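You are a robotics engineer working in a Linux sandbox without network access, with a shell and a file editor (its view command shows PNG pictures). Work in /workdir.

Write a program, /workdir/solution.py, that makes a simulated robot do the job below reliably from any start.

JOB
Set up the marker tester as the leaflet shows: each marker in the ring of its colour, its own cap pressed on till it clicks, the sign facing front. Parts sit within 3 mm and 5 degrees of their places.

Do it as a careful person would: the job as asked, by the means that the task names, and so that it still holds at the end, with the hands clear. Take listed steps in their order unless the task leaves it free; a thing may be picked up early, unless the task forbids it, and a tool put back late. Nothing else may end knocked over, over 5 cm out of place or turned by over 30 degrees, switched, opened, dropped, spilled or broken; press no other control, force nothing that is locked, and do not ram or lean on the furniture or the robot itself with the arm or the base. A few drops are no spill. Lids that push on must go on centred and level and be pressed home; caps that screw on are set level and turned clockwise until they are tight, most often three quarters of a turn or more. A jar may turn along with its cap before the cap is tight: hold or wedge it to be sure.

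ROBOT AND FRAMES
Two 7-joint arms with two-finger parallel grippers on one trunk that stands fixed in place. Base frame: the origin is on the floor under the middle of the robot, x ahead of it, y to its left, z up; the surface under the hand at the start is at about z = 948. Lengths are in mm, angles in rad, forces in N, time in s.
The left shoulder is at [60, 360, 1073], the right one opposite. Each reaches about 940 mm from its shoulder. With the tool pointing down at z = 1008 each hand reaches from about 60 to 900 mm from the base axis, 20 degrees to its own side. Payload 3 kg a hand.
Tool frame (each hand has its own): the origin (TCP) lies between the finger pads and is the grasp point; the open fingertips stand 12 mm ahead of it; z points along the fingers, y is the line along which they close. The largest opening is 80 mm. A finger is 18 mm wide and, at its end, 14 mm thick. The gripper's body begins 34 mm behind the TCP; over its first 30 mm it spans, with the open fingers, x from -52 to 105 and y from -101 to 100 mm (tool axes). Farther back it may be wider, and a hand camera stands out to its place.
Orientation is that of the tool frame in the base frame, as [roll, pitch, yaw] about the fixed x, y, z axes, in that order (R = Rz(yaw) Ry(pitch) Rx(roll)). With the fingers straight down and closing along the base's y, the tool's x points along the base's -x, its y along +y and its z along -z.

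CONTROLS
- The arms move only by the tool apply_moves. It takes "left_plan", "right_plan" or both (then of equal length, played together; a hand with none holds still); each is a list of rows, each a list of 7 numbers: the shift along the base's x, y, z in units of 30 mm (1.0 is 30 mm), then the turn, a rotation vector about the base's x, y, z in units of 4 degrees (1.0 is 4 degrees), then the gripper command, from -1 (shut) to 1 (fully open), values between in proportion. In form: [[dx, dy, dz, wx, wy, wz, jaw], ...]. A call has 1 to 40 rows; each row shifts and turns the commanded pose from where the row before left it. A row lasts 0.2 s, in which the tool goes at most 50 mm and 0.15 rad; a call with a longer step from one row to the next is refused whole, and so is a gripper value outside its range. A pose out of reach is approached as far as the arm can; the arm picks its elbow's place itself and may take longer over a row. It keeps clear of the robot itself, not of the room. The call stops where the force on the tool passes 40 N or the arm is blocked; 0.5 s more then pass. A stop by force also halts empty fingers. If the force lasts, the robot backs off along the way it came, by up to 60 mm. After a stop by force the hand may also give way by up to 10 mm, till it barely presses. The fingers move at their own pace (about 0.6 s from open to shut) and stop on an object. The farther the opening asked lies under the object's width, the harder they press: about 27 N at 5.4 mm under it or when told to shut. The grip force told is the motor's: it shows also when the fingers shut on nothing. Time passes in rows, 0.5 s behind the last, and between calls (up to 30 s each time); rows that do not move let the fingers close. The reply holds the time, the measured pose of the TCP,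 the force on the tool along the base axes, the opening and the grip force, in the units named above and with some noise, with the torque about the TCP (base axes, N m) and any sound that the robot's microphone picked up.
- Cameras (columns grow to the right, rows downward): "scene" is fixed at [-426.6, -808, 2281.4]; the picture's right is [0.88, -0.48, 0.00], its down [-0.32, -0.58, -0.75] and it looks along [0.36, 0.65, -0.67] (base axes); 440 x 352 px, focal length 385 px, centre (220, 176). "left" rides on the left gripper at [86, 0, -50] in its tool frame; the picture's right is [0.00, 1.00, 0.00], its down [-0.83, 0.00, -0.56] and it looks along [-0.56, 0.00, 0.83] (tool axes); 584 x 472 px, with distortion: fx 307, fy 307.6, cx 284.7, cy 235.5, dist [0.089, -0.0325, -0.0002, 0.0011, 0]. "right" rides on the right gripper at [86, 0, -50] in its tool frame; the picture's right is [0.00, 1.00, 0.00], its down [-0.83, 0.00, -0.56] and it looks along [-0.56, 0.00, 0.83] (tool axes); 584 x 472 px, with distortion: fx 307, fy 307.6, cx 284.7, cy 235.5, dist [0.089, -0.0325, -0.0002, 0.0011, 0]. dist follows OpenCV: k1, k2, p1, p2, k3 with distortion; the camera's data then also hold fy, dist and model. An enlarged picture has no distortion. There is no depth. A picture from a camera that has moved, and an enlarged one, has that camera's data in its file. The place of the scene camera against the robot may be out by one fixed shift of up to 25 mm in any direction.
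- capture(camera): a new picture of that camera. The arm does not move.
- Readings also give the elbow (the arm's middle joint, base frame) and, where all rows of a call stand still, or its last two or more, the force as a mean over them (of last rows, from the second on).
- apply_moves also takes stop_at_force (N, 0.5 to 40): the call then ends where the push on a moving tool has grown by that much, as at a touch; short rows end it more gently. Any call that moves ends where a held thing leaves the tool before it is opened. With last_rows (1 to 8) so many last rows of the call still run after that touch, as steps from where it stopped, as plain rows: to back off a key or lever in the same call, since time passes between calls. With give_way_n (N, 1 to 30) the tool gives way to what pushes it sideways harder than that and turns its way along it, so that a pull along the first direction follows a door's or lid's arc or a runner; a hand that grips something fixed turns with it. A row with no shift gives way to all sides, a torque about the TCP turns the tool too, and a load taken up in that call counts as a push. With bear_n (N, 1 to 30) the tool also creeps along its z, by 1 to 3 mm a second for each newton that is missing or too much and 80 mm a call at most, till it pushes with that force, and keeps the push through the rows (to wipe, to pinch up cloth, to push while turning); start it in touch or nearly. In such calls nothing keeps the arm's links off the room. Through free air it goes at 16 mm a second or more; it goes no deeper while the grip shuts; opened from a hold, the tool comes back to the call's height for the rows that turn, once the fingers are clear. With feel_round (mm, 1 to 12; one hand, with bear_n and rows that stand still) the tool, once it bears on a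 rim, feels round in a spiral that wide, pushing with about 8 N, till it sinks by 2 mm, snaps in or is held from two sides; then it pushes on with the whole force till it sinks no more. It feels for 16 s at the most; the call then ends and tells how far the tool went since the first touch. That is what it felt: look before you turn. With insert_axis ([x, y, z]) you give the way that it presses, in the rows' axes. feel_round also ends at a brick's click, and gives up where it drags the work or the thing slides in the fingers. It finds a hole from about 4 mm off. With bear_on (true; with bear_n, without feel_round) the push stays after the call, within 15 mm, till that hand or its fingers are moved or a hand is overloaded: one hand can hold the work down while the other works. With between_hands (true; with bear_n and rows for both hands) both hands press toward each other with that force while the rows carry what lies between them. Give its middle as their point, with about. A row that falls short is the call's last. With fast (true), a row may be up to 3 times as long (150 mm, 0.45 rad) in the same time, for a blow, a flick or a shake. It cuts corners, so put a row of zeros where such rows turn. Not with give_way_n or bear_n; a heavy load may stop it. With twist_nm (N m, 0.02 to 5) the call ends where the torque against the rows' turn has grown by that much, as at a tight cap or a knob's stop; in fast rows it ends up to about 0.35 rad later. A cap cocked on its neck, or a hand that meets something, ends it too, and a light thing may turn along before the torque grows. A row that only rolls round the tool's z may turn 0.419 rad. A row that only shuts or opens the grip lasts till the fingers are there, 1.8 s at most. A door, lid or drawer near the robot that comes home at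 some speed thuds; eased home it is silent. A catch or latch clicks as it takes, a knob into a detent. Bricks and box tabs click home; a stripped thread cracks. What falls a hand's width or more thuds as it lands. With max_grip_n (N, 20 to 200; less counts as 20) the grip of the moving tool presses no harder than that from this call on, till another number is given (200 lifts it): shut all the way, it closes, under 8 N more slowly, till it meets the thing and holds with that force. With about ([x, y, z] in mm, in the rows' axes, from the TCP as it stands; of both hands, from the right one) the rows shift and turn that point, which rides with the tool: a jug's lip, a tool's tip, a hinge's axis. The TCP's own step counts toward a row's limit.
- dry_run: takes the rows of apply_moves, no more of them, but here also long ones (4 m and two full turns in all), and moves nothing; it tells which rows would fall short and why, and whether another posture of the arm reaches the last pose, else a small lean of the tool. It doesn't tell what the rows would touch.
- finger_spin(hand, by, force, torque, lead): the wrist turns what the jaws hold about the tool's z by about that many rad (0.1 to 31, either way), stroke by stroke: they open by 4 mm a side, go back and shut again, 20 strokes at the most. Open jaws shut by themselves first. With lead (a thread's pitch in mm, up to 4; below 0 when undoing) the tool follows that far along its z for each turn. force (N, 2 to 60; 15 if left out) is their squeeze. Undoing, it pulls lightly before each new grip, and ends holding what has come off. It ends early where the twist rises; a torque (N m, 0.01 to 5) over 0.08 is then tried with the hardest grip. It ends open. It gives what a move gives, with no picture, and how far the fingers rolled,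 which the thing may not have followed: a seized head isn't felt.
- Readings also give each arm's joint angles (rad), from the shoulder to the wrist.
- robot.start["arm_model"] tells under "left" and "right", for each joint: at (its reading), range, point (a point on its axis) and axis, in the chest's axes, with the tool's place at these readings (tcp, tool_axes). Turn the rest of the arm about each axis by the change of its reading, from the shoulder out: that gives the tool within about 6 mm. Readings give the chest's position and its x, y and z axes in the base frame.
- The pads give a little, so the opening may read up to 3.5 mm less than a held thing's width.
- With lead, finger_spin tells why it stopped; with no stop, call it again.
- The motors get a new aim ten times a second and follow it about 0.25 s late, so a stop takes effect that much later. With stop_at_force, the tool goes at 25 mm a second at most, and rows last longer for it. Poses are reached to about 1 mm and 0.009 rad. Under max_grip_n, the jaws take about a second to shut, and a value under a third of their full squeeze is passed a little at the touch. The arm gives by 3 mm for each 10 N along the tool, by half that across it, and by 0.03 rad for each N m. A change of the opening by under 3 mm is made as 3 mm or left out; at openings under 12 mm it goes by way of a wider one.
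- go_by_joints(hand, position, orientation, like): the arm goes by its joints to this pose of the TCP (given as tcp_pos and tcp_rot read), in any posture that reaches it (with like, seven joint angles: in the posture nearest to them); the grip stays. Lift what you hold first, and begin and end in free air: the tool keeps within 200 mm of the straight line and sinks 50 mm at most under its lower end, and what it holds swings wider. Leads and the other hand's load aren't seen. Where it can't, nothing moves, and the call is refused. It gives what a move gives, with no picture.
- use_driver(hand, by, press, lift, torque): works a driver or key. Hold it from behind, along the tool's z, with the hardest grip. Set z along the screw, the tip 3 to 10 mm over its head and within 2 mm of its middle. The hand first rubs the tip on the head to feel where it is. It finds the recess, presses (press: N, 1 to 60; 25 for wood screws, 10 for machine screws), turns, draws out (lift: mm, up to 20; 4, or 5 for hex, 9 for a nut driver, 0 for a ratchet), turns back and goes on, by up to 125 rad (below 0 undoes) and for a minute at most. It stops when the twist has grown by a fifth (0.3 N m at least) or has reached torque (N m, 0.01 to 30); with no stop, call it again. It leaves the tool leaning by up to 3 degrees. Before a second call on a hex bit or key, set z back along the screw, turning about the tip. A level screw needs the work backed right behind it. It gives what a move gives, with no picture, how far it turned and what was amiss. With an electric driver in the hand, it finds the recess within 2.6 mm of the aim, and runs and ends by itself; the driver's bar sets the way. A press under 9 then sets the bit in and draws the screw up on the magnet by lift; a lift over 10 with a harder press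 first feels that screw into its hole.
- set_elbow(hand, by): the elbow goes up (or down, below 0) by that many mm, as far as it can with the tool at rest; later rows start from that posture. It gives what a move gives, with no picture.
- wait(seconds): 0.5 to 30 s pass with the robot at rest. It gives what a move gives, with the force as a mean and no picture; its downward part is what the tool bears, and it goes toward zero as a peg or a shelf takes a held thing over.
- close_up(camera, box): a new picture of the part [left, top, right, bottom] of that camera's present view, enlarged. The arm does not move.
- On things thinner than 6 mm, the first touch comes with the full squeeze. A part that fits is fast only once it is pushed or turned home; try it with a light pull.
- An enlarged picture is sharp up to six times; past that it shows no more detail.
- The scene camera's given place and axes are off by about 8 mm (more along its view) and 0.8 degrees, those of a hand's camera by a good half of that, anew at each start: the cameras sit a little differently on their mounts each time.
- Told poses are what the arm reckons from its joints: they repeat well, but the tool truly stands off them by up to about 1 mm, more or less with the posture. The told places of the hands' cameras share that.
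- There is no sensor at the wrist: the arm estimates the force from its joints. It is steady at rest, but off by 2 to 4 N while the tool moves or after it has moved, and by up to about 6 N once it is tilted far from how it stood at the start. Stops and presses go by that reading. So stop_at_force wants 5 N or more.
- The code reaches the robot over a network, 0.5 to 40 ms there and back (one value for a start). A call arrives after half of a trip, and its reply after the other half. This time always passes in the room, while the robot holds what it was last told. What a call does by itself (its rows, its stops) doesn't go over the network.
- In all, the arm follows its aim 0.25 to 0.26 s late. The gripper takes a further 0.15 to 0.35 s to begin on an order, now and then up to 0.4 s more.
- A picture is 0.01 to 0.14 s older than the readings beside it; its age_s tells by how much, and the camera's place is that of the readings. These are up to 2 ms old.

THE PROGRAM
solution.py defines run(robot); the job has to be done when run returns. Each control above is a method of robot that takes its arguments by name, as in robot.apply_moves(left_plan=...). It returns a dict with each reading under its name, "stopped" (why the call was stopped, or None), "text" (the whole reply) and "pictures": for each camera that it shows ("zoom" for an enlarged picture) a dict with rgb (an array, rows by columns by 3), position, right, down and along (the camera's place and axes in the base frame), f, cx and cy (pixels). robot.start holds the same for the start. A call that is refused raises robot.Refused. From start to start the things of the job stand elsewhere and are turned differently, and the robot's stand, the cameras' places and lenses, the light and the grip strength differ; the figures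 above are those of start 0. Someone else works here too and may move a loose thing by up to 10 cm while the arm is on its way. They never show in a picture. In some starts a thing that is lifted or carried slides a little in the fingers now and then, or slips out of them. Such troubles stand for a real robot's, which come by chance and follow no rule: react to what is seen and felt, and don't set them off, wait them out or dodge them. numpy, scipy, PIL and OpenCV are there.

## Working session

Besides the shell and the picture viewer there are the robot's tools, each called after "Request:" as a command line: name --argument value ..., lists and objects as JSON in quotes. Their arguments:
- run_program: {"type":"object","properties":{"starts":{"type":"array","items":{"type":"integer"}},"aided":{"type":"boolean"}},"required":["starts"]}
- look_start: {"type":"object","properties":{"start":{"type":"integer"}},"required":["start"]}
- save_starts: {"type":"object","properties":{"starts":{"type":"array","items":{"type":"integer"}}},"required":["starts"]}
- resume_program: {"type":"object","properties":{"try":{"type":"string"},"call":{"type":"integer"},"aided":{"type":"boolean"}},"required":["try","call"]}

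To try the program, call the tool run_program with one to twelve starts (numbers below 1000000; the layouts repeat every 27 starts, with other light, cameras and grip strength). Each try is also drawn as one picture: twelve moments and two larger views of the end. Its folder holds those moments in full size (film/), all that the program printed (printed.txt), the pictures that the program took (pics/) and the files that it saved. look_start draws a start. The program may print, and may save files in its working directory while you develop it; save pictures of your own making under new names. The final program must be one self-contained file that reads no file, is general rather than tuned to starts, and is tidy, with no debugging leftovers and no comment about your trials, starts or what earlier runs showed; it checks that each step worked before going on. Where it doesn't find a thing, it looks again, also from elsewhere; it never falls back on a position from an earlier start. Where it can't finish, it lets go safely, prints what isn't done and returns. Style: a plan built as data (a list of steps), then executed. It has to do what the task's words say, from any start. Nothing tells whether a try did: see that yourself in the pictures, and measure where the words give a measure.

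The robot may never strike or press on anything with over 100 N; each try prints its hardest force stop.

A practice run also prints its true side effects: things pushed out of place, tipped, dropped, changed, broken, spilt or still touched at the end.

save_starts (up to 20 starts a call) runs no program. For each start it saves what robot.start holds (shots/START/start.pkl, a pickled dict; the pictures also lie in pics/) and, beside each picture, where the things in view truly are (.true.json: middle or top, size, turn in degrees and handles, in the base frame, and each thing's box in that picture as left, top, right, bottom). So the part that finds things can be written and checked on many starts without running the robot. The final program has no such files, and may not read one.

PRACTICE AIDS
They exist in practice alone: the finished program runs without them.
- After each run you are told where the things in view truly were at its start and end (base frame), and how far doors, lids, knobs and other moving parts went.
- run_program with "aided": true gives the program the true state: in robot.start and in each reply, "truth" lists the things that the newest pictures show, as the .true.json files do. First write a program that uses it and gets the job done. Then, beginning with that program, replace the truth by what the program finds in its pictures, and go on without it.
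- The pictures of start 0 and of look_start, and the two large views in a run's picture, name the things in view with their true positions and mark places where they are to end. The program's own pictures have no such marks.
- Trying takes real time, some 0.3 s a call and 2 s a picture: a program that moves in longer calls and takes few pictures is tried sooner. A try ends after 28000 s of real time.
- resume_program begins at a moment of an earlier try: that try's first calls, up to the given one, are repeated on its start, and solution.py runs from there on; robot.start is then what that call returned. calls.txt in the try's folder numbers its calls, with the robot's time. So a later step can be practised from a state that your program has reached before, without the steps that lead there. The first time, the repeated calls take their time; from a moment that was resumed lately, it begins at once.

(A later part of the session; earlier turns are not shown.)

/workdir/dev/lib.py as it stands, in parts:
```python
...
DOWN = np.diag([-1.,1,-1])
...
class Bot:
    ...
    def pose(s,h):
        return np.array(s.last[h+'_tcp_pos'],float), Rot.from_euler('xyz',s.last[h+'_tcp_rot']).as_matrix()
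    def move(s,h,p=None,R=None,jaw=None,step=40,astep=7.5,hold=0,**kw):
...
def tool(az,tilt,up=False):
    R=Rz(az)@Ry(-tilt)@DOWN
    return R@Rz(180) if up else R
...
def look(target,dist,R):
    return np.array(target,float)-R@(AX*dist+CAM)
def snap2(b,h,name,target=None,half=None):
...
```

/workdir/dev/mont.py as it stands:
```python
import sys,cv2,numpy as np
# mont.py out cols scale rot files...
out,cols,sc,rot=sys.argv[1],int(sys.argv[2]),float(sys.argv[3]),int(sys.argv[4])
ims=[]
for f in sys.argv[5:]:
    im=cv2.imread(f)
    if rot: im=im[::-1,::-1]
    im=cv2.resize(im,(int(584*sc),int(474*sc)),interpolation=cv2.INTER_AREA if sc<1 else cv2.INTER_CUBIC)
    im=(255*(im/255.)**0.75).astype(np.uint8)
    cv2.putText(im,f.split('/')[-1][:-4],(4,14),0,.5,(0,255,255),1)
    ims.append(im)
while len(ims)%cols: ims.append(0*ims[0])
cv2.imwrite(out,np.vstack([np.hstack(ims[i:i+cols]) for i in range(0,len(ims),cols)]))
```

View /workdir/pics/a.png

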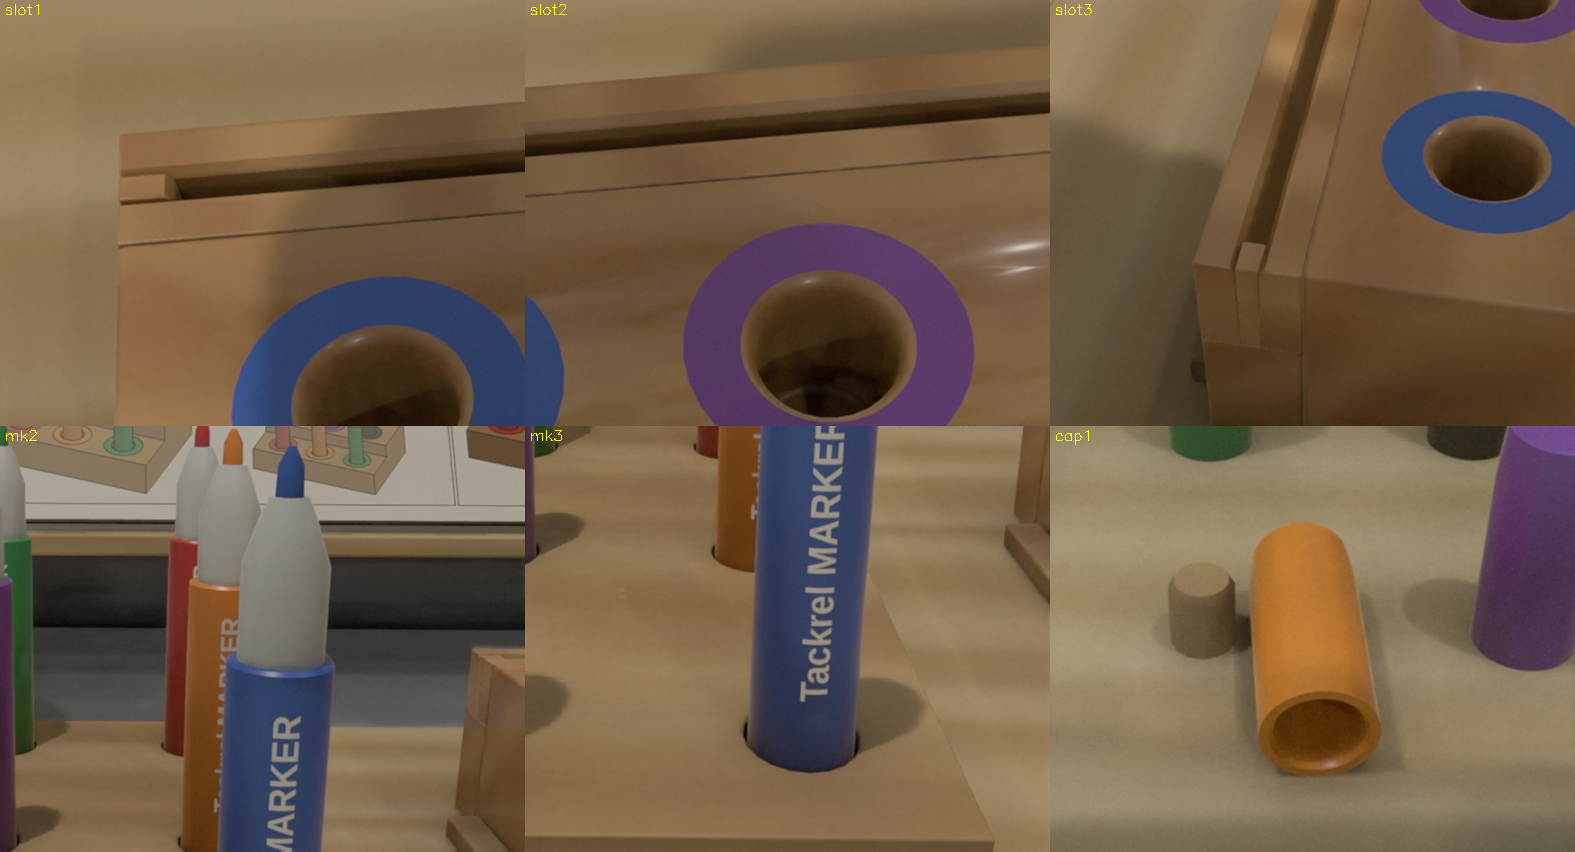

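View /workdir/pics/b.png

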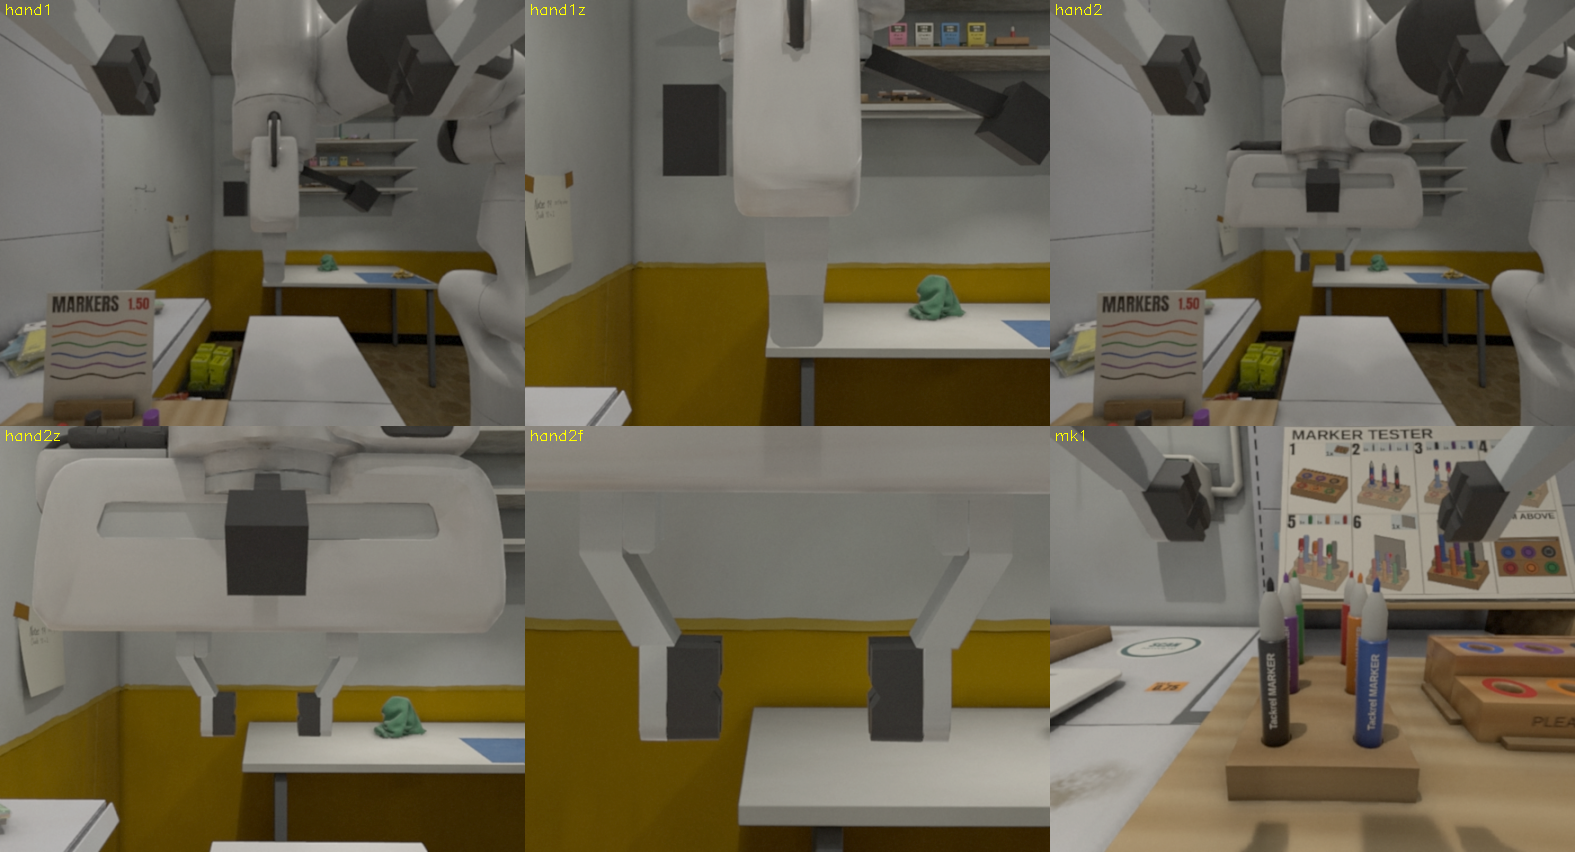

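```bash
cd /workdir; cat > dev/vis0.py <<'EOF'
import numpy as np, cv2, pickle
from scipy.spatial.transform import Rotation as Rot
from scipy.optimize import least_squares
from scipy import ndimage as ndi
np.set_printoptions(precision=2,suppress=True,linewidth=200)
class View:
    def __init__(s,pic,mount=None):
        s.pic=pic; s.rgb=pic['rgb'].astype(np.float32)
        U,_,V=np.linalg.svd(np.array([pic['right'],pic['down'],pic['along']]).T); s.R0=U@V; s.p0=np.array(pic['position'],float)
        s.set(np.zeros(6) if mount is None else mount)
    def set(s,m):
        s.p=s.p0+s.R0@m[:3]; s.R=s.R0@Rot.from_rotvec(m[3:],degrees=True).as_matrix()
    def proj(s,P):
        c=(np.asarray(P,float)-s.p)@s.R; x=c[...,0]/c[...,2]; y=c[...,1]/c[...,2]; pic=s.pic
        if 'dist' in pic:
            k1,k2,p1,p2,k3=pic['dist']; r=x*x+y*y; g=1+k1*r+k2*r*r+k3*r**3
            x,y=x*g+2*p1*x*y+p2*(r+2*x*x), y*g+p1*(r+2*y*y)+2*p2*x*y
        return np.stack([pic['f']*x+pic['cx'],pic.get('fy',pic['f'])*y+pic['cy']],-1)
    def ray(s,uv):
        pic=s.pic; d=np.array([(uv[0]-pic['cx'])/pic['f'],(uv[1]-pic['cy'])/pic['f'],1]); return s.R@d
    def hit(s,uv,ax,val):
        d=s.ray(uv); return s.p+d*(val-s.p[ax])/d[ax]
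    def sample(s,uv):
        uv=np.asarray(uv,np.float32)
        return cv2.remap(s.rgb,uv[...,0],uv[...,1],cv2.INTER_LINEAR,borderMode=cv2.BORDER_REPLICATE)
def load(f):
    d=pickle.load(open(f,'rb')); return list(d['pictures'].values())[0]
def edges(v,P,N,w):
    uv=v.proj(P); uin=v.proj(P-N*3); uout=v.proj(P+N*3)
    T=np.cross([0,0,1],N); t=v.proj(P+T*.1)-uv; n=np.stack([t[:,1],-t[:,0]],1); n/=np.linalg.norm(n,axis=1)[:,None]
    n*=np.sign(((uout-uv)*n).sum(1))[:,None]
    k=np.arange(-w,w+.01,.5)
    prof=v.sample(uv[:,None]+n[:,None]*k[None,:,None])
    ci=np.median(v.sample(uin[None])[0],0); co=np.median(v.sample(uout[None])[0],0); u=(co-ci)/np.linalg.norm(co-ci)
    g=ndi.gaussian_filter1d(prof@u,2,axis=1,order=1,mode='nearest')
    i=np.clip(g.argmax(1),1,len(k)-2); r=np.arange(len(P)); a,b,c=g[r,i-1],g[r,i],g[r,i+1]
    off=k[i]+.5*np.clip(.5*(a-c)/np.minimum(a-2*b+c,-1e-6),-1,1)
    return uv+n*off[:,None],n,b
EOF
cat > dev/geo.py <<'EOF'
import sys; sys.path.insert(0,'dev')
from vis0 import *
A=np.linspace(0,2*np.pi,48,endpoint=False); C=np.stack([np.cos(A),np.sin(A),0*A],1)
def rings(g):
    xf,xb,pitch,zf,zb,R=g
    return np.array([[x,y*pitch,z] for x,z in((xb,zb),(xf,zf)) for y in(1,0,-1)])
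def col(v):
    hsv=cv2.cvtColor(v.pic['rgb'],cv2.COLOR_RGB2HSV); h=hsv[...,0].astype(int)*2; s=hsv[...,1]
    out={}
    for i,m in {0:(h>205)&(h<245)&(s>100),1:(h>265)&(h<320)&(s>80),5:(h>90)&(h<170)&(s>90)}.items():
        n,l,st,ce=cv2.connectedComponentsWithStats(m.astype(np.uint8))
        out[i]=[st[j,:2]+st[j,2:4]/2 for j in range(1,n) if st[j,4]>300]
    return out
g=np.array([-33,17,52,35,55,18.5])
res={}
for h,n in(('l',7),('r',6)):
    vs=[View(load(f'runs/005_start0/c{h}{i}.pkl')) for i in range(n)]
    # per-view pose fit
    obs=[]; 
    for v in vs:
        cen=rings(g)+[741,60,959]; b=col(v); sh=[]
        for i in b:
            u=v.proj(cen[i]); d=[c-u for c in b[i]]
            if d: sh.append(min(d,key=np.linalg.norm))
        sh=np.median(sh,0); m=np.zeros(6); z=np.linalg.norm(cen.mean(0)-v.p); m[:2]=-sh*z/v.pic['f']; v.set(m)
        gg=g.copy()
        for w in(12,8,4,3):
            cen=rings(gg)+[741,60,959]
            E=[edges(v,c+C*gg[5],C,w) for c in cen]
            q=np.vstack([e[0] for e in E]); nn=np.vstack([e[1] for e in E])
            def f(x):
                v.set(x[:6]); g2=np.r_[x[6],gg[1],gg[2],x[7],gg[4],x[8]]
                P=(rings(g2)[:,None]+[741,60,959]+C*g2[5]).reshape(-1,3)
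                return ((v.proj(P)-q)*nn).sum(1)
            r=least_squares(f,np.r_[m,gg[0],gg[3],gg[5]],loss='cauchy',f_scale=max(.3,w/6)); m=r.x[:6]; f(r.x); gg[[0,3,5]]=r.x[6:]
        print(h,r.x,np.median(abs(r.fun)).round(2))
        obs.append((q,nn))
    def F(x):
        o=[]
        P=(rings(np.r_[x[6:12]])[:,None]+[741,60+x[12],959]+C*x[11]).reshape(-1,3)
        for v,(q,nn) in zip(vs,obs):
            v.set(x[:6]); o.append(((v.proj(P)-q)*nn).sum(1))
        return np.concatenate(o)
    r=least_squares(F,np.r_[np.zeros(6),g,0],loss='soft_l1',f_scale=1)
    print('ALL',h,r.x,[np.median(abs(e)).round(2) for e in r.fun.reshape(n,-1)])
    res[h]=r.x[:6]
pickle.dump(res,open('dev/m0.pkl','wb'))
EOF
python3 dev/geo.py
```

```text
l [  0.85   3.53   6.94  -0.35   0.37  -0.16 -28.99  34.96  18.37] 0.11
l [  0.75   2.09   8.21  -0.36   0.41  -0.17 -28.97  34.94  18.36] 0.13
l [  4.61   2.03   6.31  -0.34   0.31  -0.14 -28.96  35.03  18.36] 0.11
l [  4.44  -0.18   4.5   -0.33   0.43  -0.22 -28.97  35.02  18.38] 0.11
l [ -1.97   3.09   6.65  -0.36   0.42  -0.22 -29.04  34.98  18.38] 0.09
l [  3.56   2.49   7.39  -0.33   0.32  -0.17 -28.89  34.93  18.36] 0.12
l [  1.48   3.93   6.28  -0.36   0.38  -0.17 -29.01  35.01  18.37] 0.11
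ALL l [ -0.1    0.15   2.36  -0.43   0.47  -0.16 -33.55  12.65  52.28  35.98  56.17  18.48  -0.7 ] [np.float64(0.26), np.float64(0.24), np.float64(0.49), np.float64(0.34), np.float64(0.33), np.float64(0.14), np.float64(0.12)]
r [  2.12   2.69  -3.14   0.25  -0.13   0.37 -28.97  34.91  18.36] 0.13
r [ -0.27   1.15  -2.52   0.22  -0.16   0.34 -29.08  34.98  18.35] 0.14
r [ -1.73   1.06  -4.45   0.26  -0.16   0.32 -29.02  34.92  18.38] 0.11
r [ -1.67   1.21  -4.29   0.26  -0.17   0.31 -29.02  34.89  18.38] 0.12
r [  0.28   1.83  -2.65   0.26  -0.25   0.38 -29.06  34.97  18.36] 0.15
r [ -0.47   2.33  -2.7    0.34  -0.19   0.36 -29.04  34.99  18.36] 0.12
ALL r [  2.23  -0.61  -5.07   0.32  -0.23   0.36 -33.4   12.56  51.88  35.13  55.08  18.33  -0.25] [np.float64(0.26), np.float64(0.24), np.float64(0.19), np.float64(0.43), np.float64(0.18), np.float64(0.42)]
```

```bash
cd /workdir; cat > dev/rect.py <<'EOF'
import sys; sys.path.insert(0,'dev')
from vis0 import *
M=pickle.load(open('dev/m0.pkl','rb'))
def rect(name,h,o,a,b,ra,rb,sc,tick=5):
    v=View(load(f'runs/005_start0/{name}.pkl'),M[h])
    A=np.arange(ra[0],ra[1],1/sc); B=np.arange(rb[1],rb[0],-1/sc)
    P=np.array(o,float)+A[None,:,None]*np.array(a,float)+B[:,None,None]*np.array(b,float)
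    im=v.sample(v.proj(P)); im=np.ascontiguousarray((255*(im/255)**.7).astype(np.uint8)[...,::-1])
    for t in range(int(np.ceil(ra[0]/tick))*tick,int(ra[1]),tick):
        x=int((t-ra[0])*sc); cv2.line(im,(x,0),(x,8),(0,255,255)); 
        if t%(2*tick)==0: cv2.putText(im,str(t),(x-10,20),0,.35,(0,255,255))
    for t in range(int(np.ceil(rb[0]/tick))*tick,int(rb[1]),tick):
        y=int((rb[1]-t)*sc); cv2.line(im,(0,y),(8,y),(0,255,255)); 
        if t%(2*tick)==0: cv2.putText(im,str(t),(10,y+4),0,.35,(0,255,255))
    return im
if __name__=='__main__':
    a=rect('slot1','l',[0,0,1015.1],[0,1,0],[1,0,0],(95,150),(740,800),8)
    b=rect('slot3','l',[0,0,1015.1],[0,1,0],[1,0,0],(95,150),(740,800),8)
    c=rect('mk2','l',[650,0,0],[0,1,0],[0,0,1],(220,250),(1030,1090),8)
    cv2.imwrite('pics/a.png',np.hstack([a,b,c]))
    a=rect('hand2z','l',[0,-68,0],[1,0,0],[0,0,1],(390,610),(1180,1340),3,10)
    b=rect('hand2f','l',[0,-91,0],[1,0,0],[0,0,1],(455,545),(1180,1260),6)
    c=rect('hand1','l',[0,-100,0],[1,0,0],[0,0,1],(370,570),(1180,1420),2,10)
    cv2.imwrite('pics/b.png',np.hstack([a,b,c]))
    v=View(load('runs/005_start0/cap1.pkl'),M['r'])
    def px(x,y): return (583-(x-1050)/.9, 474-(y-426)/.9)
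    for nm,p,z in [('peg base L',(1170,635),959),('peg base R',(1235,635),959),('mouth L',(1258,730),969),('mouth R',(1381,730),969),('bore L',(1273,730),969),('bore R',(1368,730),969)]:
        print(nm,v.hit(px(*p),2,z))
    print('peg top',v.hit(px(1202,578),0,650))
EOF
python3 dev/rect.py
```

```text
peg base L [650.75 -88.33 959.  ]
peg base R [ 650.68 -100.55  959.  ]
mouth L [ 616.23 -104.39  969.  ]
mouth R [ 616.11 -124.09  969.  ]
bore L [ 616.22 -106.8   969.  ]
bore R [ 616.13 -122.01  969.  ]
peg top [650.   -94.74 973.24]
```

View /workdir/pics/a.png

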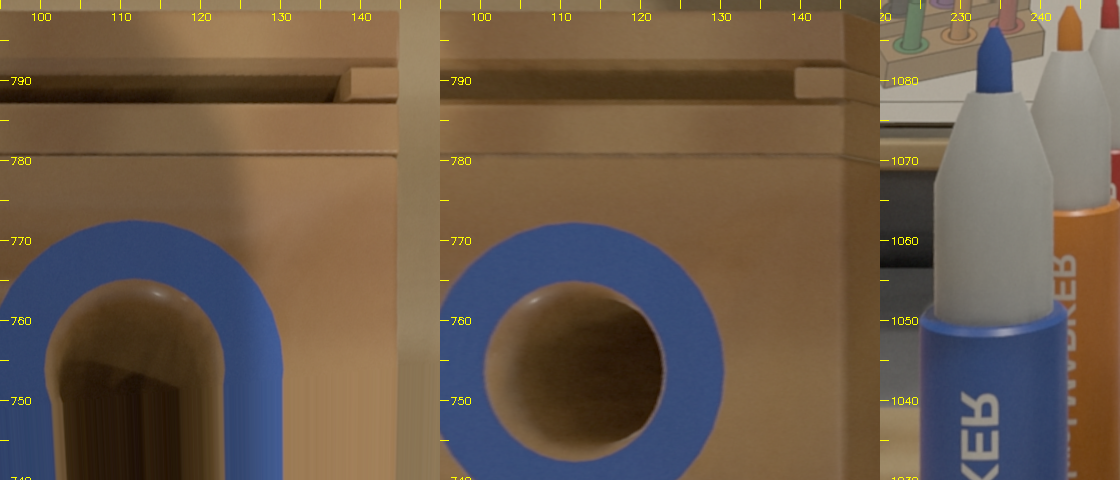

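View /workdir/pics/b.png

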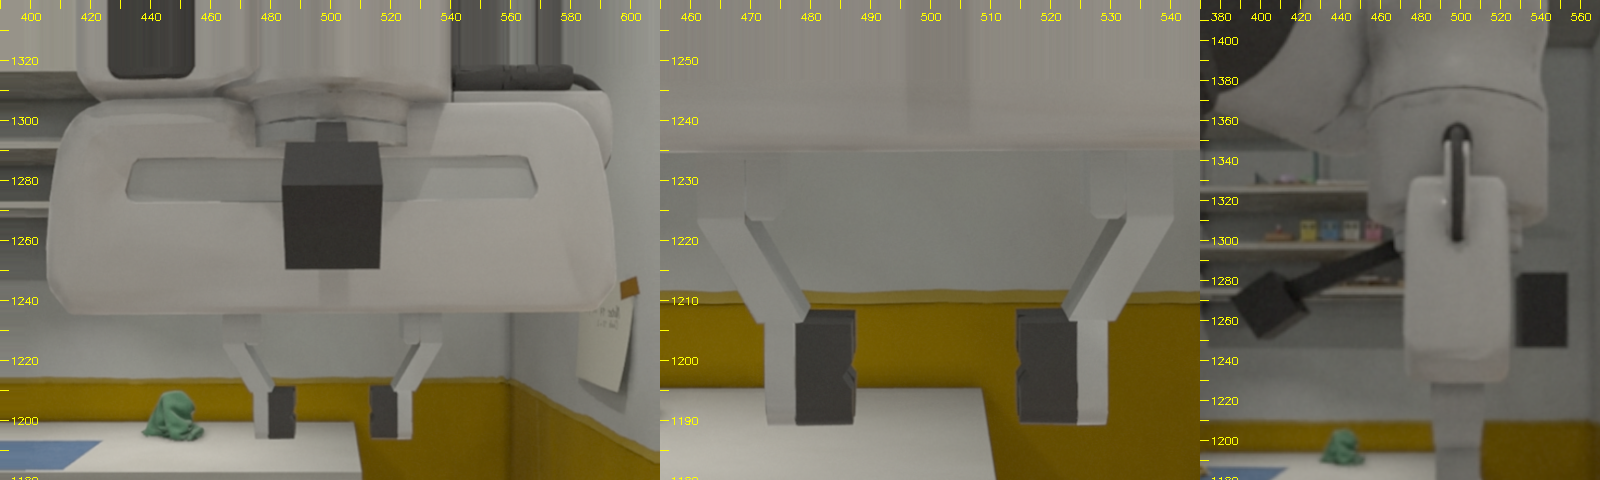

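```bash
cd /workdir; cat dev/lib.py > solution.py; cat >> solution.py <<'EOF'
def show(b,h,tag):
    r=b.last
    extra={k:v for k,v in r.items() if not any(k.startswith(p) for p in('left','right','chest','text','truth','pictures','time'))}
    print(tag,r['time'],r[h+'_tcp_pos'],r[h+'_tcp_rot'],'F',r[h+'_contact_force'],'o',r[h+'_opening'],r[h+'_grip_force'],extra,flush=True)
def fine(b,h,p,R,**kw):
    b.move(h,p,R,**kw); b.move(h,p,R,hold=1)
def run(robot):
    b=Bot(robot); h='left'
    b.move('right',[450,-400,1250],DOWN)
    R=tool(0,45); j=lambda o:o/40-1
    b.move(h,[610,235,1081],R,jaw=j(36)); show(b,h,'big')
    for i in range(2):
        b.last=robot.apply_moves(left_plan=[[0,0,0,0,0,0,j(36)]]); show(b,h,'zero')
    b.last=robot.wait(seconds=1); show(b,h,'wait')
    for i in range(3):
        b.last=robot.apply_moves(left_plan=[[0,0.5/30,0,0,0,0,j(36)]]); show(b,h,'+.5y')
    fine(b,h,[650,235,1041],R,step=15); show(b,h,'at')
    b.move(h,jaw=-1); show(b,h,'grip')
    b.move(h,[650,235,1100],R,step=10); show(b,h,'lift')
    snap2(b,h,'held')
    b.move(h,[700,112,1110],R,step=25); fine(b,h,[753.5,112,1014+82+10],R,step=15); show(b,h,'hover')
    snap2(b,h,'hover'); snap2(b,h,'hoverz',[753.5,112,1040],50)
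    b.move(h,[753.5,112,1050],R,step=4,stop_at_force=8); show(b,h,'down')
    b.move(h,jaw=j(34),hold=2); show(b,h,'open')
    p,_=b.pose(h); b.move(h,p-R[:,2]*50,R,step=15)
    snap2(b,h,'placed'); print([t for t in b.r.capture(camera='left')['truth'] if t['name']=='tester marker'])
    # cap: purple standing at 650,-155
    b.move(h,[450,400,1250],DOWN); h='right'; R=tool(20,35)
    b.move(h,[620,-166,1100],R,jaw=j(36)); fine(b,h,[650,-155,996],R,step=15); show(b,h,'atcap')
    snap2(b,h,'atcap')
    b.move(h,jaw=-1); show(b,h,'grip')
    b.move(h,[650,-155,1060],R,step=10)
    b.move(h,[650,-50,1160],R); fine(b,h,[753.5,112,1160],R,step=20); show(b,h,'hover')
    snap2(b,h,'caphover'); snap2(b,h,'caphoverz',[753.5,112,1125],50)
    b.move(h,[753.5,112,1095],R,step=3,stop_at_force=6); show(b,h,'touch')
    snap2(b,h,'captouch',[753.5,112,1100],50)
    for i in range(7):
        b.last=robot.apply_moves(right_plan=[[0,0,-1.5/30,0,0,0,-1]]); show(b,h,'push')
    print(b.last['text'])
    snap2(b,h,'cappushed',[753.5,112,1100],50)
    p,_=b.pose(h); b.move(h,p+[0,0,2],R); show(b,h,'relax')
    b.move(h,jaw=j(34),hold=2); show(b,h,'open')
    p,_=b.pose(h); b.move(h,p-R[:,2]*60,R,step=15)
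    snap2(b,h,'capped',[753.5,112,1100],50)
EOF
```

```text
(no output)
```

Request:
run_program --starts '[0]' --aided true

```text
start 0: the program ran to its end; ended at 54 s after 49 calls; force stops 0; side effects: none; picture: runs/006_start0/film.png
truly, at the start (base frame, mm): tester marker middle [790.0, 235.0, 1022.0], turned -90.0 degrees; tester marker middle [720.0, 235.0, 1022.0], turned -90.0 degrees; tester marker middle [790.0, 295.0, 1022.0], turned -90.0 degrees; tester marker middle [650.0, 235.0, 1022.0], turned -90.0 degrees; tester marker middle [720.0, 295.0, 1022.0], turned -90.0 degrees; tester marker middle [650.0, 295.0, 1022.0], turned -90.0 degrees; marker sign middle [755.0, -221.0, 1046.0], turned 180.0 degrees; marker cap middle [773.0, -155.0, 969.0], turned 0.0 degrees; marker cap middle [638.0, -114.0, 969.0], turned -88.0 degrees; marker cap middle [720.0, -95.0, 982.0], turned -90.0 degrees; marker cap middle [790.0, -95.0, 982.0], turned -90.0 degrees; marker cap middle [650.0, -155.0, 982.0], turned -90.0 degrees; marker cap middle [720.0, -155.0, 982.0], turned -90.0 degrees; kitchen scale tare button middle [619.0, 530.0, 967.0], slid to -0.0 (shut 0.0, open 2.0); marker kit board middle [725.0, 60.0, 965.0], turned -90.0 degrees; wooden marker stand middle [741.0, 60.0, 986.0], turned -90.0 degrees
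truly, at the end (base frame, mm): tester marker middle [790.0, 235.0, 1022.0], turned -90.0 degrees; tester marker middle [720.0, 235.0, 1022.0], turned -90.0 degrees; tester marker middle [790.0, 295.0, 1022.0], turned -90.0 degrees; tester marker middle [754.0, 112.0, 1050.0], turned -91.0 degrees; tester marker middle [720.0, 295.0, 1022.0], turned -90.0 degrees; tester marker middle [650.0, 295.0, 1022.0], turned -90.0 degrees; marker sign middle [755.0, -221.0, 1046.0], turned 180.0 degrees; marker cap middle [774.0, -155.0, 969.0], turned 0.0 degrees; marker cap middle [638.0, -116.0, 968.0], turned -88.0 degrees; marker cap middle [720.0, -95.0, 982.0], turned -90.0 degrees; marker cap middle [790.0, -95.0, 982.0], turned -90.0 degrees; marker cap middle [754.0, 112.0, 1103.0], turned -88.0 degrees; marker cap middle [720.0, -155.0, 982.0], turned -90.0 degrees; wooden marker stand middle [741.0, 60.0, 986.0], turned -90.0 degrees; marker kit board middle [725.0, 60.0, 965.0], turned -90.0 degrees; marker tester leaflet middle [988.0, 120.0, 1171.0], turned -90.0 degrees
truly, parts that move: kitchen scale tare button slides from 0 (shut) to 2 (open) mm: -0 at the start, -0 to -0 on the way, -0 at the end
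 0.611, -2.796] F [3.0, -2.7, -1.0] o 18.7 26.7 {'stopped': None}
hover 41.0 [753.0, 111.6, 1159.4] [3.141, 0.611, -2.796] F [2.1, -2.7, -1.1] o 18.7 26.9 {'stopped': None}
STOP stopped in row 18 (right hand): the force on the tool changed by as much as was asked; the commanded pose now lies on the row's line, as far along as the tool got
touch 45.1 [752.9, 112.1, 1117.2] [-3.141, 0.613, -2.796] F [3.8, -2.4, 0.2] o 18.7 27.0 {'stopped': "stopped in row 18 (right hand): the force on the tool changed by as much as was asked; the commanded pose now lies on the row's line, as far along as the tool got", 'stopped in row 18 (right hand)': "the force on the tool changed by as much as was asked; the commanded pose now lies on the row's line, as far along as the tool got"}
push 45.9 [753.4, 111.8, 1117.1] [-3.141, 0.613, -2.796] F [3.2, -2.8, 2.1] o 18.7 27.0 {'stopped': None}
push 46.6 [753.0, 111.8, 1117.1] [-3.141, 0.614, -2.796] F [3.3, -2.9, 3.6] o 18.7 27.2 {'stopped': None}
push 47.3 [752.6, 111.8, 1117.0] [-3.141, 0.616, -2.796] F [3.4, -2.9, 5.0] o 18.7 27.4 {'stopped': None}
push 48.0 [752.5, 111.6, 1116.9] [3.14, 0.618, -2.796] F [3.4, -2.8, 8.2] o 18.7 27.4 {'stopped': None}
push 48.7 [752.7, 111.5, 1116.9] [3.14, 0.618, -2.796] F [3.3, -2.8, 9.4] o 18.7 26.6 {'stopped': None}
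push 49.4 [752.7, 111.9, 1116.8] [3.14, 0.62, -2.796] F [2.6, -2.8, 11.6] o 18.7 27.0 {'stopped': None}
push 50.1 [752.6, 111.7, 1116.7] [3.14, 0.621, -2.796] F [2.5, -2.8, 12.8] o 18.7 26.7 {'stopped': None}
time: 50.1
left_tcp_pos: [449.7, 399.1, 1250.1]
left_tcp_rot: [3.141, -0.002, -3.14]
left_contact_force: [1.4, 0.5, 0.6]
left_moment: [-0.11, 0.08, -0.07]
left_opening: 33.8
left_grip_force: 0.2
left_joint angles: [-0.473, -0.536, 0.274, 2.115, 0.138, 1.546, -0.239]
left_elbow: [-13.0, 298.1, 1385.2]
right_tcp_pos: [752.6, 111.7, 1116.7]
right_tcp_rot: [3.14, 0.621, -2.796]
right_contact_force: [2.5, -2.8, 12.8]
right_moment: [0.22, 0.33, 0.08]
right_opening: 18.7
right_grip_force: 26.7
right_joint angles: [0.513, 0.663, 0.148, 1.21, -0.375, 0.696, 0.475]
right_elbow: [278.9, -222.0, 1272.1]
right joints allow a turn about the tool's z of: [1.92, -4.363]
chest position: [-0.3, -0.0, 1073.0]
chest axes: [[1.0, 0.0, 0.0004], [0.0, 1.0, 0.0001], [-0.0004, -0.0001, 1.0]]
relax 50.9 [752.4, 111.8, 1116.8] [3.14, 0.613, -2.787] F [3.6, -2.5, 11.0] o 18.7 26.8 {'stopped': None}
open 52.8 [752.2, 111.8, 1116.1] [3.142, 0.613, -2.787] F [3.5, -3.4, -0.7] o 33.8 0.1 {'stopped': None}
```

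```bash
cd /workdir/runs/006_start0; head -18 printed.txt | cut -c1-170; tail -3 printed.txt | cut -c1-100;  python3 ../../dev/mont.py ../../pics/a.png 4 .65 1 held.png hover.png hoverz.png atcap.png caphover.png caphoverz.png cappushed.png capped.png
```

```text
big 4.3 [610.0, 235.2, 1081.6] [3.135, 0.784, 3.136] F [2.2, 0.8, 2.9] o 36.1 0.0 {'stopped': None}
zero 5.0 [610.1, 234.9, 1080.9] [3.137, 0.782, 3.135] F [1.9, 0.6, 3.0] o 36.1 0.1 {'stopped': None}
zero 5.7 [610.1, 235.0, 1080.9] [3.137, 0.782, 3.135] F [2.0, 0.6, 3.0] o 36.1 0.0 {'stopped': None}
wait 7.2 [610.1, 235.0, 1080.9] [3.137, 0.782, 3.135] F [1.9, 0.6, 3.0] o 36.1 0.3 {'stopped': None}
+.5y 8.0 [610.1, 235.0, 1080.9] [3.137, 0.782, 3.135] F [2.0, 0.5, 3.0] o 36.1 0.0 {'stopped': None}
+.5y 8.7 [609.7, 235.8, 1081.1] [3.136, 0.783, 3.135] F [2.8, 0.8, 2.4] o 36.1 0.2 {'stopped': None}
+.5y 9.4 [609.8, 235.4, 1080.9] [3.136, 0.782, 3.134] F [2.2, 0.3, 2.7] o 36.1 0.0 {'stopped': None}
at 11.6 [649.5, 236.1, 1040.4] [-3.131, 0.786, -3.126] F [2.1, 0.4, 0.7] o 36.1 0.1 {'stopped': None}
grip 12.7 [649.5, 236.1, 1040.4] [-3.131, 0.786, -3.126] F [2.0, 0.1, 0.9] o 17.9 26.9 {'stopped': None}
lift 14.4 [649.7, 234.7, 1099.5] [3.141, 0.789, 3.14] F [4.1, 0.1, 0.3] o 17.9 27.0 {'stopped': None}
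hover 18.4 [753.6, 111.7, 1105.7] [3.14, 0.783, 3.138] F [0.8, 0.0, 1.0] o 17.9 26.7 {'stopped': None}
STOP stopped in row 12 (left hand): the force on the tool changed by as much as was asked; the commanded pose now lies on the row's line, as far along as the tool got
down 21.4 [753.7, 111.9, 1068.4] [-3.14, 0.789, -3.141] F [2.4, 0.5, 2.2] o 17.9 26.9 {'stopped': "stopped in row 12 (left hand): the force on the tool changed by as much
open 22.9 [753.7, 111.9, 1068.4] [-3.14, 0.789, -3.141] F [2.4, 0.6, 1.8] o 33.8 0.0 {'stopped': None}
[{'name': 'tester marker', 'centre': [790.0, 235.0, 1022.0], 'size': [18.0, 18.0, 127.0], 'yaw': -90.0, 'tilt': 0, 'foot_top_z': [959.0, 1086.0]}, {'name': 'tester marker
atcap 33.2 [649.8, -155.4, 995.8] [3.142, 0.611, -2.796] F [3.0, -2.6, -1.0] o 35.6 0.1 {'stopped': None}
grip 34.4 [649.8, -155.5, 995.8] [3.142, 0.611, -2.796] F [3.0, -2.7, -1.0] o 18.7 26.7 {'stopped': None}
hover 41.0 [753.0, 111.6, 1159.4] [3.141, 0.611, -2.796] F [2.1, -2.7, -1.1] o 18.7 26.9 {'stopped': None}
chest axes: [[1.0, 0.0, 0.0004], [0.0, 1.0, 0.0001], [-0.0004, -0.0001, 1.0]]
relax 50.9 [752.4, 111.8, 1116.8] [3.14, 0.613, -2.787] F [3.6, -2.5, 11.0] o 18.7 26.8 {'stopped': 
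open 52.8 [752.2, 111.8, 1116.1] [3.142, 0.613, -2.787] F [3.5, -3.4, -0.7] o 33.8 0.1 {'stopped': N
```

View /workdir/pics/a.png

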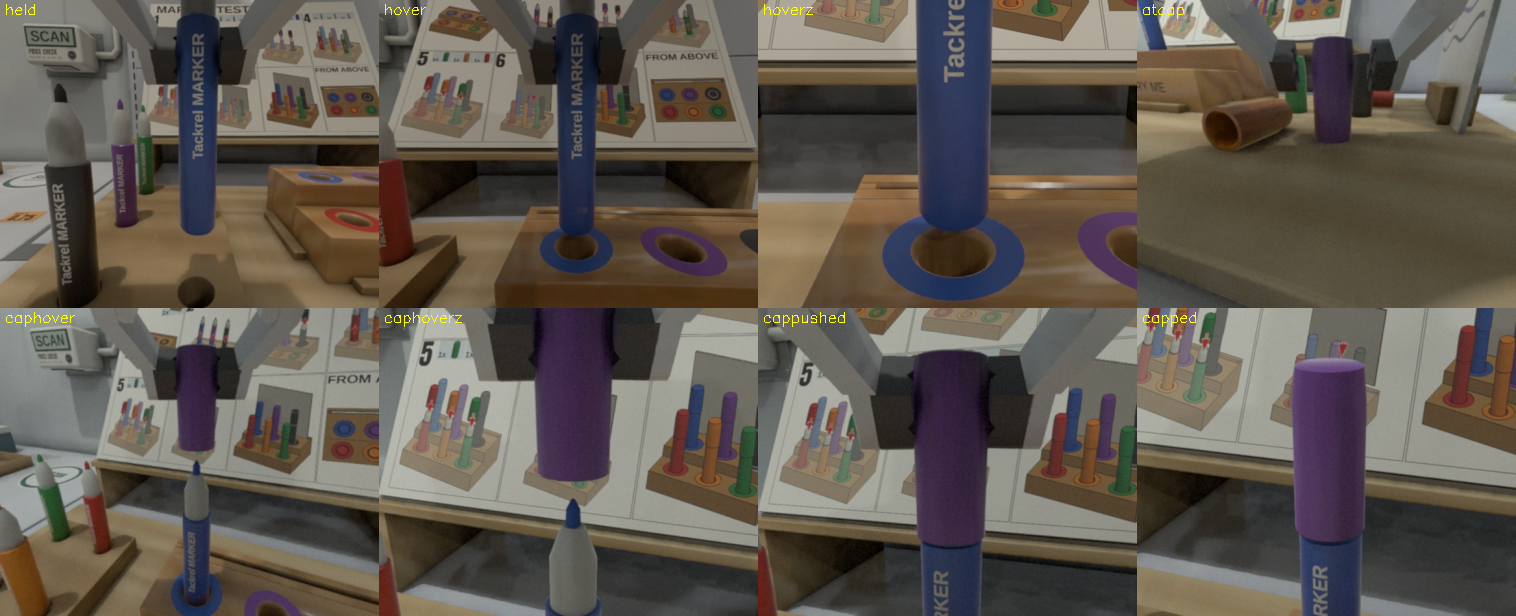

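```bash
cd /workdir; sed -n 30,40p runs/006_start0/calls.txt; cat dev/lib.py > solution.py; cat >> solution.py <<'EOF'
def show(b,h,tag):
    r=b.last
    extra={k:str(v)[:150] for k,v in r.items() if not any(k.startswith(p) for p in('left','right','chest','text','truth','pictures','time','stopped in'))}
    print(tag,r['time'],r[h+'_tcp_pos'],r[h+'_tcp_rot'],'F',r[h+'_contact_force'],'o',r[h+'_opening'],extra,r[h+'_joint angles'],flush=True)
def fine(b,h,p,R,**kw):
    b.move(h,p,R,**kw); b.move(h,p,R,hold=1)
def run(robot):
    b=Bot(robot); h='right'; j=lambda o:o/40-1; b.jaw[h]=-1; R=tool(20,35)
    show(b,h,'start')
    for f in (12,16,20,24,28):
        b.last=robot.apply_moves(right_plan=[[0,0,0,0,0,0,-1]]*8,bear_n=f,insert_axis=[0,0,-1]); show(b,h,f'bear{f}')
        if 'click' in b.last['text']: print(b.last['text']); break
    snap2(b,h,'cappushed',[753.5,112,1090],30)
    b.move(h,jaw=j(34),hold=2); show(b,h,'open')
    p,_=b.pose(h); b.move(h,p-R[:,2]*60,R,step=15)
    snap2(b,h,'capped',[753.5,112,1100],40)
    # sign
    b.move(h,[560,-221,1220],tool(0,50),jaw=j(30))
    R=tool(0,60); fine(b,h,[660,-221.5,1140],R); show(b,h,'pre')
    snap2(b,h,'signpre')
    fine(b,h,[692,-221.5,1122],R,step=10); show(b,h,'at')
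    b.move(h,jaw=-1); show(b,h,'grip')
    b.move(h,[692,-221.5,1160],R,step=10); show(b,h,'lift')
    snap2(b,h,'signheld')
    b.move(h,[720,-221.5,1200],R,step=10)
    R=tool(90,60); b.move(h,[789.5,-200,1200],R,step=20,astep=5); show(b,h,'turned')
    fine(b,h,[789.5,60-63,1014+163+8],R,step=20); show(b,h,'hover')
    snap2(b,h,'signhover')
    RL=tool(-60,20); b.move('left',look([789,135,1020],190,RL),RL)
    snap2(b,'left','obs'); snap2(b,'left','obsz',[789,125,1020],40)
    b.move(h,[789.5,60-63,1140],R,step=3,stop_at_force=6); show(b,h,'down')
    snap2(b,'left','obsz2',[789,125,1020],40)
    b.move(h,jaw=j(30),hold=2); show(b,h,'open')
    p,_=b.pose(h); b.move(h,p-R[:,2]*60,R,step=15)
    snap2(b,'left','obs3')
    print([t for t in b.r.capture(camera='left')['truth'] if t['name']=='marker sign'])
EOF
```

```text
30 36.3 s apply_moves
31 37.6 s apply_moves
32 40.1 s apply_moves
33 41.0 s apply_moves
34 41.0 s capture
35 41.0 s close_up
36 45.1 s apply_moves
37 45.2 s close_up
38 45.9 s apply_moves
39 46.6 s apply_moves
40 47.3 s apply_moves
```

Request:
resume_program --try "runs/006_start0" --call 36 --aided true

```text
start 0: the program ran to its end; ended at 88 s after 32 calls; force stops 0; side effects: none; picture: runs/007_start0/film.png
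truly, at the start (base frame, mm): tester marker middle [790.0, 235.0, 1022.0], turned -90.0 degrees; tester marker middle [720.0, 235.0, 1022.0], turned -90.0 degrees; tester marker middle [790.0, 295.0, 1022.0], turned -90.0 degrees; tester marker middle [650.0, 235.0, 1022.0], turned -90.0 degrees; tester marker middle [720.0, 295.0, 1022.0], turned -90.0 degrees; tester marker middle [650.0, 295.0, 1022.0], turned -90.0 degrees; marker sign middle [755.0, -221.0, 1046.0], turned 180.0 degrees; marker cap middle [773.0, -155.0, 969.0], turned 0.0 degrees; marker cap middle [638.0, -114.0, 969.0], turned -88.0 degrees; marker cap middle [720.0, -95.0, 982.0], turned -90.0 degrees; marker cap middle [790.0, -95.0, 982.0], turned -90.0 degrees; marker cap middle [650.0, -155.0, 982.0], turned -90.0 degrees; marker cap middle [720.0, -155.0, 982.0], turned -90.0 degrees; kitchen scale tare button middle [619.0, 530.0, 967.0], slid to -0.0 (shut 0.0, open 2.0); marker kit board middle [725.0, 60.0, 965.0], turned -90.0 degrees; wooden marker stand middle [741.0, 60.0, 986.0], turned -90.0 degrees
truly, at the end (base frame, mm): tester marker middle [790.0, 235.0, 1022.0], turned -90.0 degrees; tester marker middle [720.0, 235.0, 1022.0], turned -90.0 degrees; tester marker middle [790.0, 295.0, 1022.0], turned -90.0 degrees; tester marker middle [754.0, 112.0, 1050.0], turned -90.0 degrees; tester marker middle [720.0, 295.0, 1022.0], turned -90.0 degrees; tester marker middle [650.0, 295.0, 1022.0], turned -90.0 degrees; marker sign middle [786.0, 59.0, 1081.0], turned -90.0 degrees; marker cap middle [774.0, -155.0, 969.0], turned 0.0 degrees; marker cap middle [638.0, -116.0, 968.0], turned -88.0 degrees; marker cap middle [720.0, -95.0, 982.0], turned -90.0 degrees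; marker cap middle [790.0, -95.0, 982.0], turned -90.0 degrees; marker cap middle [754.0, 112.0, 1102.0], turned -89.0 degrees; marker cap middle [720.0, -155.0, 982.0], turned -90.0 degrees; wooden marker stand middle [741.0, 60.0, 986.0], turned -90.0 degrees; marker kit board middle [725.0, 60.0, 965.0], turned -90.0 degrees; marker tester leaflet middle [988.0, 120.0, 1171.0], turned -90.0 degrees
truly, parts that move: kitchen scale tare button slides from 0 (shut) to 2 (open) mm: -0 at the start, -0 to -0 on the way, -0 at the end
0.375, 0.696, 0.476]
bear16 49.4 [752.5, 111.9, 1116.6] [3.138, 0.625, -2.798] F [2.1, -3.1, 15.6] o 18.7 {'stopped': 'None'} [0.515, 0.661, 0.147, 1.215, -0.377, 0.689, 0.478]
bear20 51.5 [752.0, 111.5, 1115.4] [3.136, 0.63, -2.798] F [2.9, -3.7, 19.8] o 18.7 {'stopped': 'None', 'heard': 'snap'} [0.515, 0.658, 0.145, 1.225, -0.379, 0.679, 0.48]
bear24 53.6 [751.8, 111.6, 1115.3] [3.136, 0.634, -2.798] F [3.1, -3.5, 22.9] o 18.7 {'stopped': 'None'} [0.515, 0.656, 0.145, 1.23, -0.38, 0.672, 0.483]
bear28 55.7 [751.7, 111.8, 1115.2] [3.136, 0.639, -2.798] F [3.5, -3.9, 28.0] o 18.7 {'stopped': 'None'} [0.515, 0.654, 0.141, 1.234, -0.382, 0.663, 0.487]
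open 58.1 [752.4, 111.2, 1115.6] [3.136, 0.637, -2.798] F [3.2, -3.2, -2.1] o 33.5 {'stopped': 'None'} [0.515, 0.653, 0.141, 1.236, -0.38, 0.667, 0.483]
pre 64.7 [660.2, -222.2, 1138.5] [-3.135, 1.044, -3.14] F [2.9, -3.5, -1.4] o 29.6 {'stopped': 'None'} [-0.218, -0.058, 0.333, 2.175, -1.761, 0.098, 1.834]
at 66.9 [692.1, -221.6, 1121.2] [3.135, 1.047, 3.141] F [2.6, -1.8, -1.2] o 29.6 {'stopped': 'None'} [-0.213, 0.065, 0.335, 2.068, -1.866, 0.117, 1.911]
grip 68.2 [692.1, -221.4, 1121.2] [3.131, 1.047, 3.129] F [2.5, -2.2, -1.4] o 3.1 {'stopped': 'None'} [-0.209, 0.063, 0.337, 2.07, -1.852, 0.124, 1.906]
lift 69.5 [691.6, -222.2, 1160.6] [-3.138, 1.045, -3.133] F [3.4, -4.8, -1.6] o 3.1 {'stopped': 'None'} [-0.215, 0.003, 0.323, 2.093, -1.555, 0.091, 1.604]
turned 75.7 [788.6, -200.5, 1199.4] [3.138, 1.047, -1.572] F [1.1, -2.5, -0.1] o 3.1 {'stopped': 'None'} [-0.716, 1.206, 1.585, 1.141, -0.29, 1.272, -1.189]
hover 79.2 [789.5, -2.3, 1184.4] [3.138, 1.047, -1.573] F [2.7, -1.6, -0.5] o 3.1 {'stopped': 'None'} [-0.326, 1.19, 1.45, 1.0, -0.3, 1.068, -1.094]
STOP stopped in row 12 (right hand): the force on the tool changed by as much as was asked; the commanded pose now lies on the row's line, as far along as the tool got
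down 84.9 [789.5, -4.2, 1156.1] [-3.14, 1.051, -1.569] F [2.3, -2.5, 1.7] o 3.1 {'stopped': "stopped in row 12 (right hand): the force on the tool changed by as much as was asked; the commanded pose now lies on the row's line, as far along as "} [-0.367, 1.236, 1.471, 1.075, -0.342, 1.019, -1.103]
open 86.5 [789.5, -4.2, 1156.1] [-3.14, 1.051, -1.569] F [1.6, -2.5, 1.6] o 29.9 {'stopped': 'None'} [-0.367, 1.236, 1.471, 1.075, -0.342, 1.019, -1.103]
[{'name': 'marker sign', 'centre': [786.0, 59.0, 1081.0], 'size': [154.0, 3.0, 175.0], 'yaw': -90.0, 'tilt': 3, 'foot_top_z': [994.0, 1169.0]}]
```

```bash
cd /workdir/runs/007_start0; python3 ../../dev/mont.py ../../pics/a.png 4 .65 1 capped.png signpre.png signheld.png signhover.png obs.png obsz.png obsz2.png obs3.png
```

```text
(no output)
```

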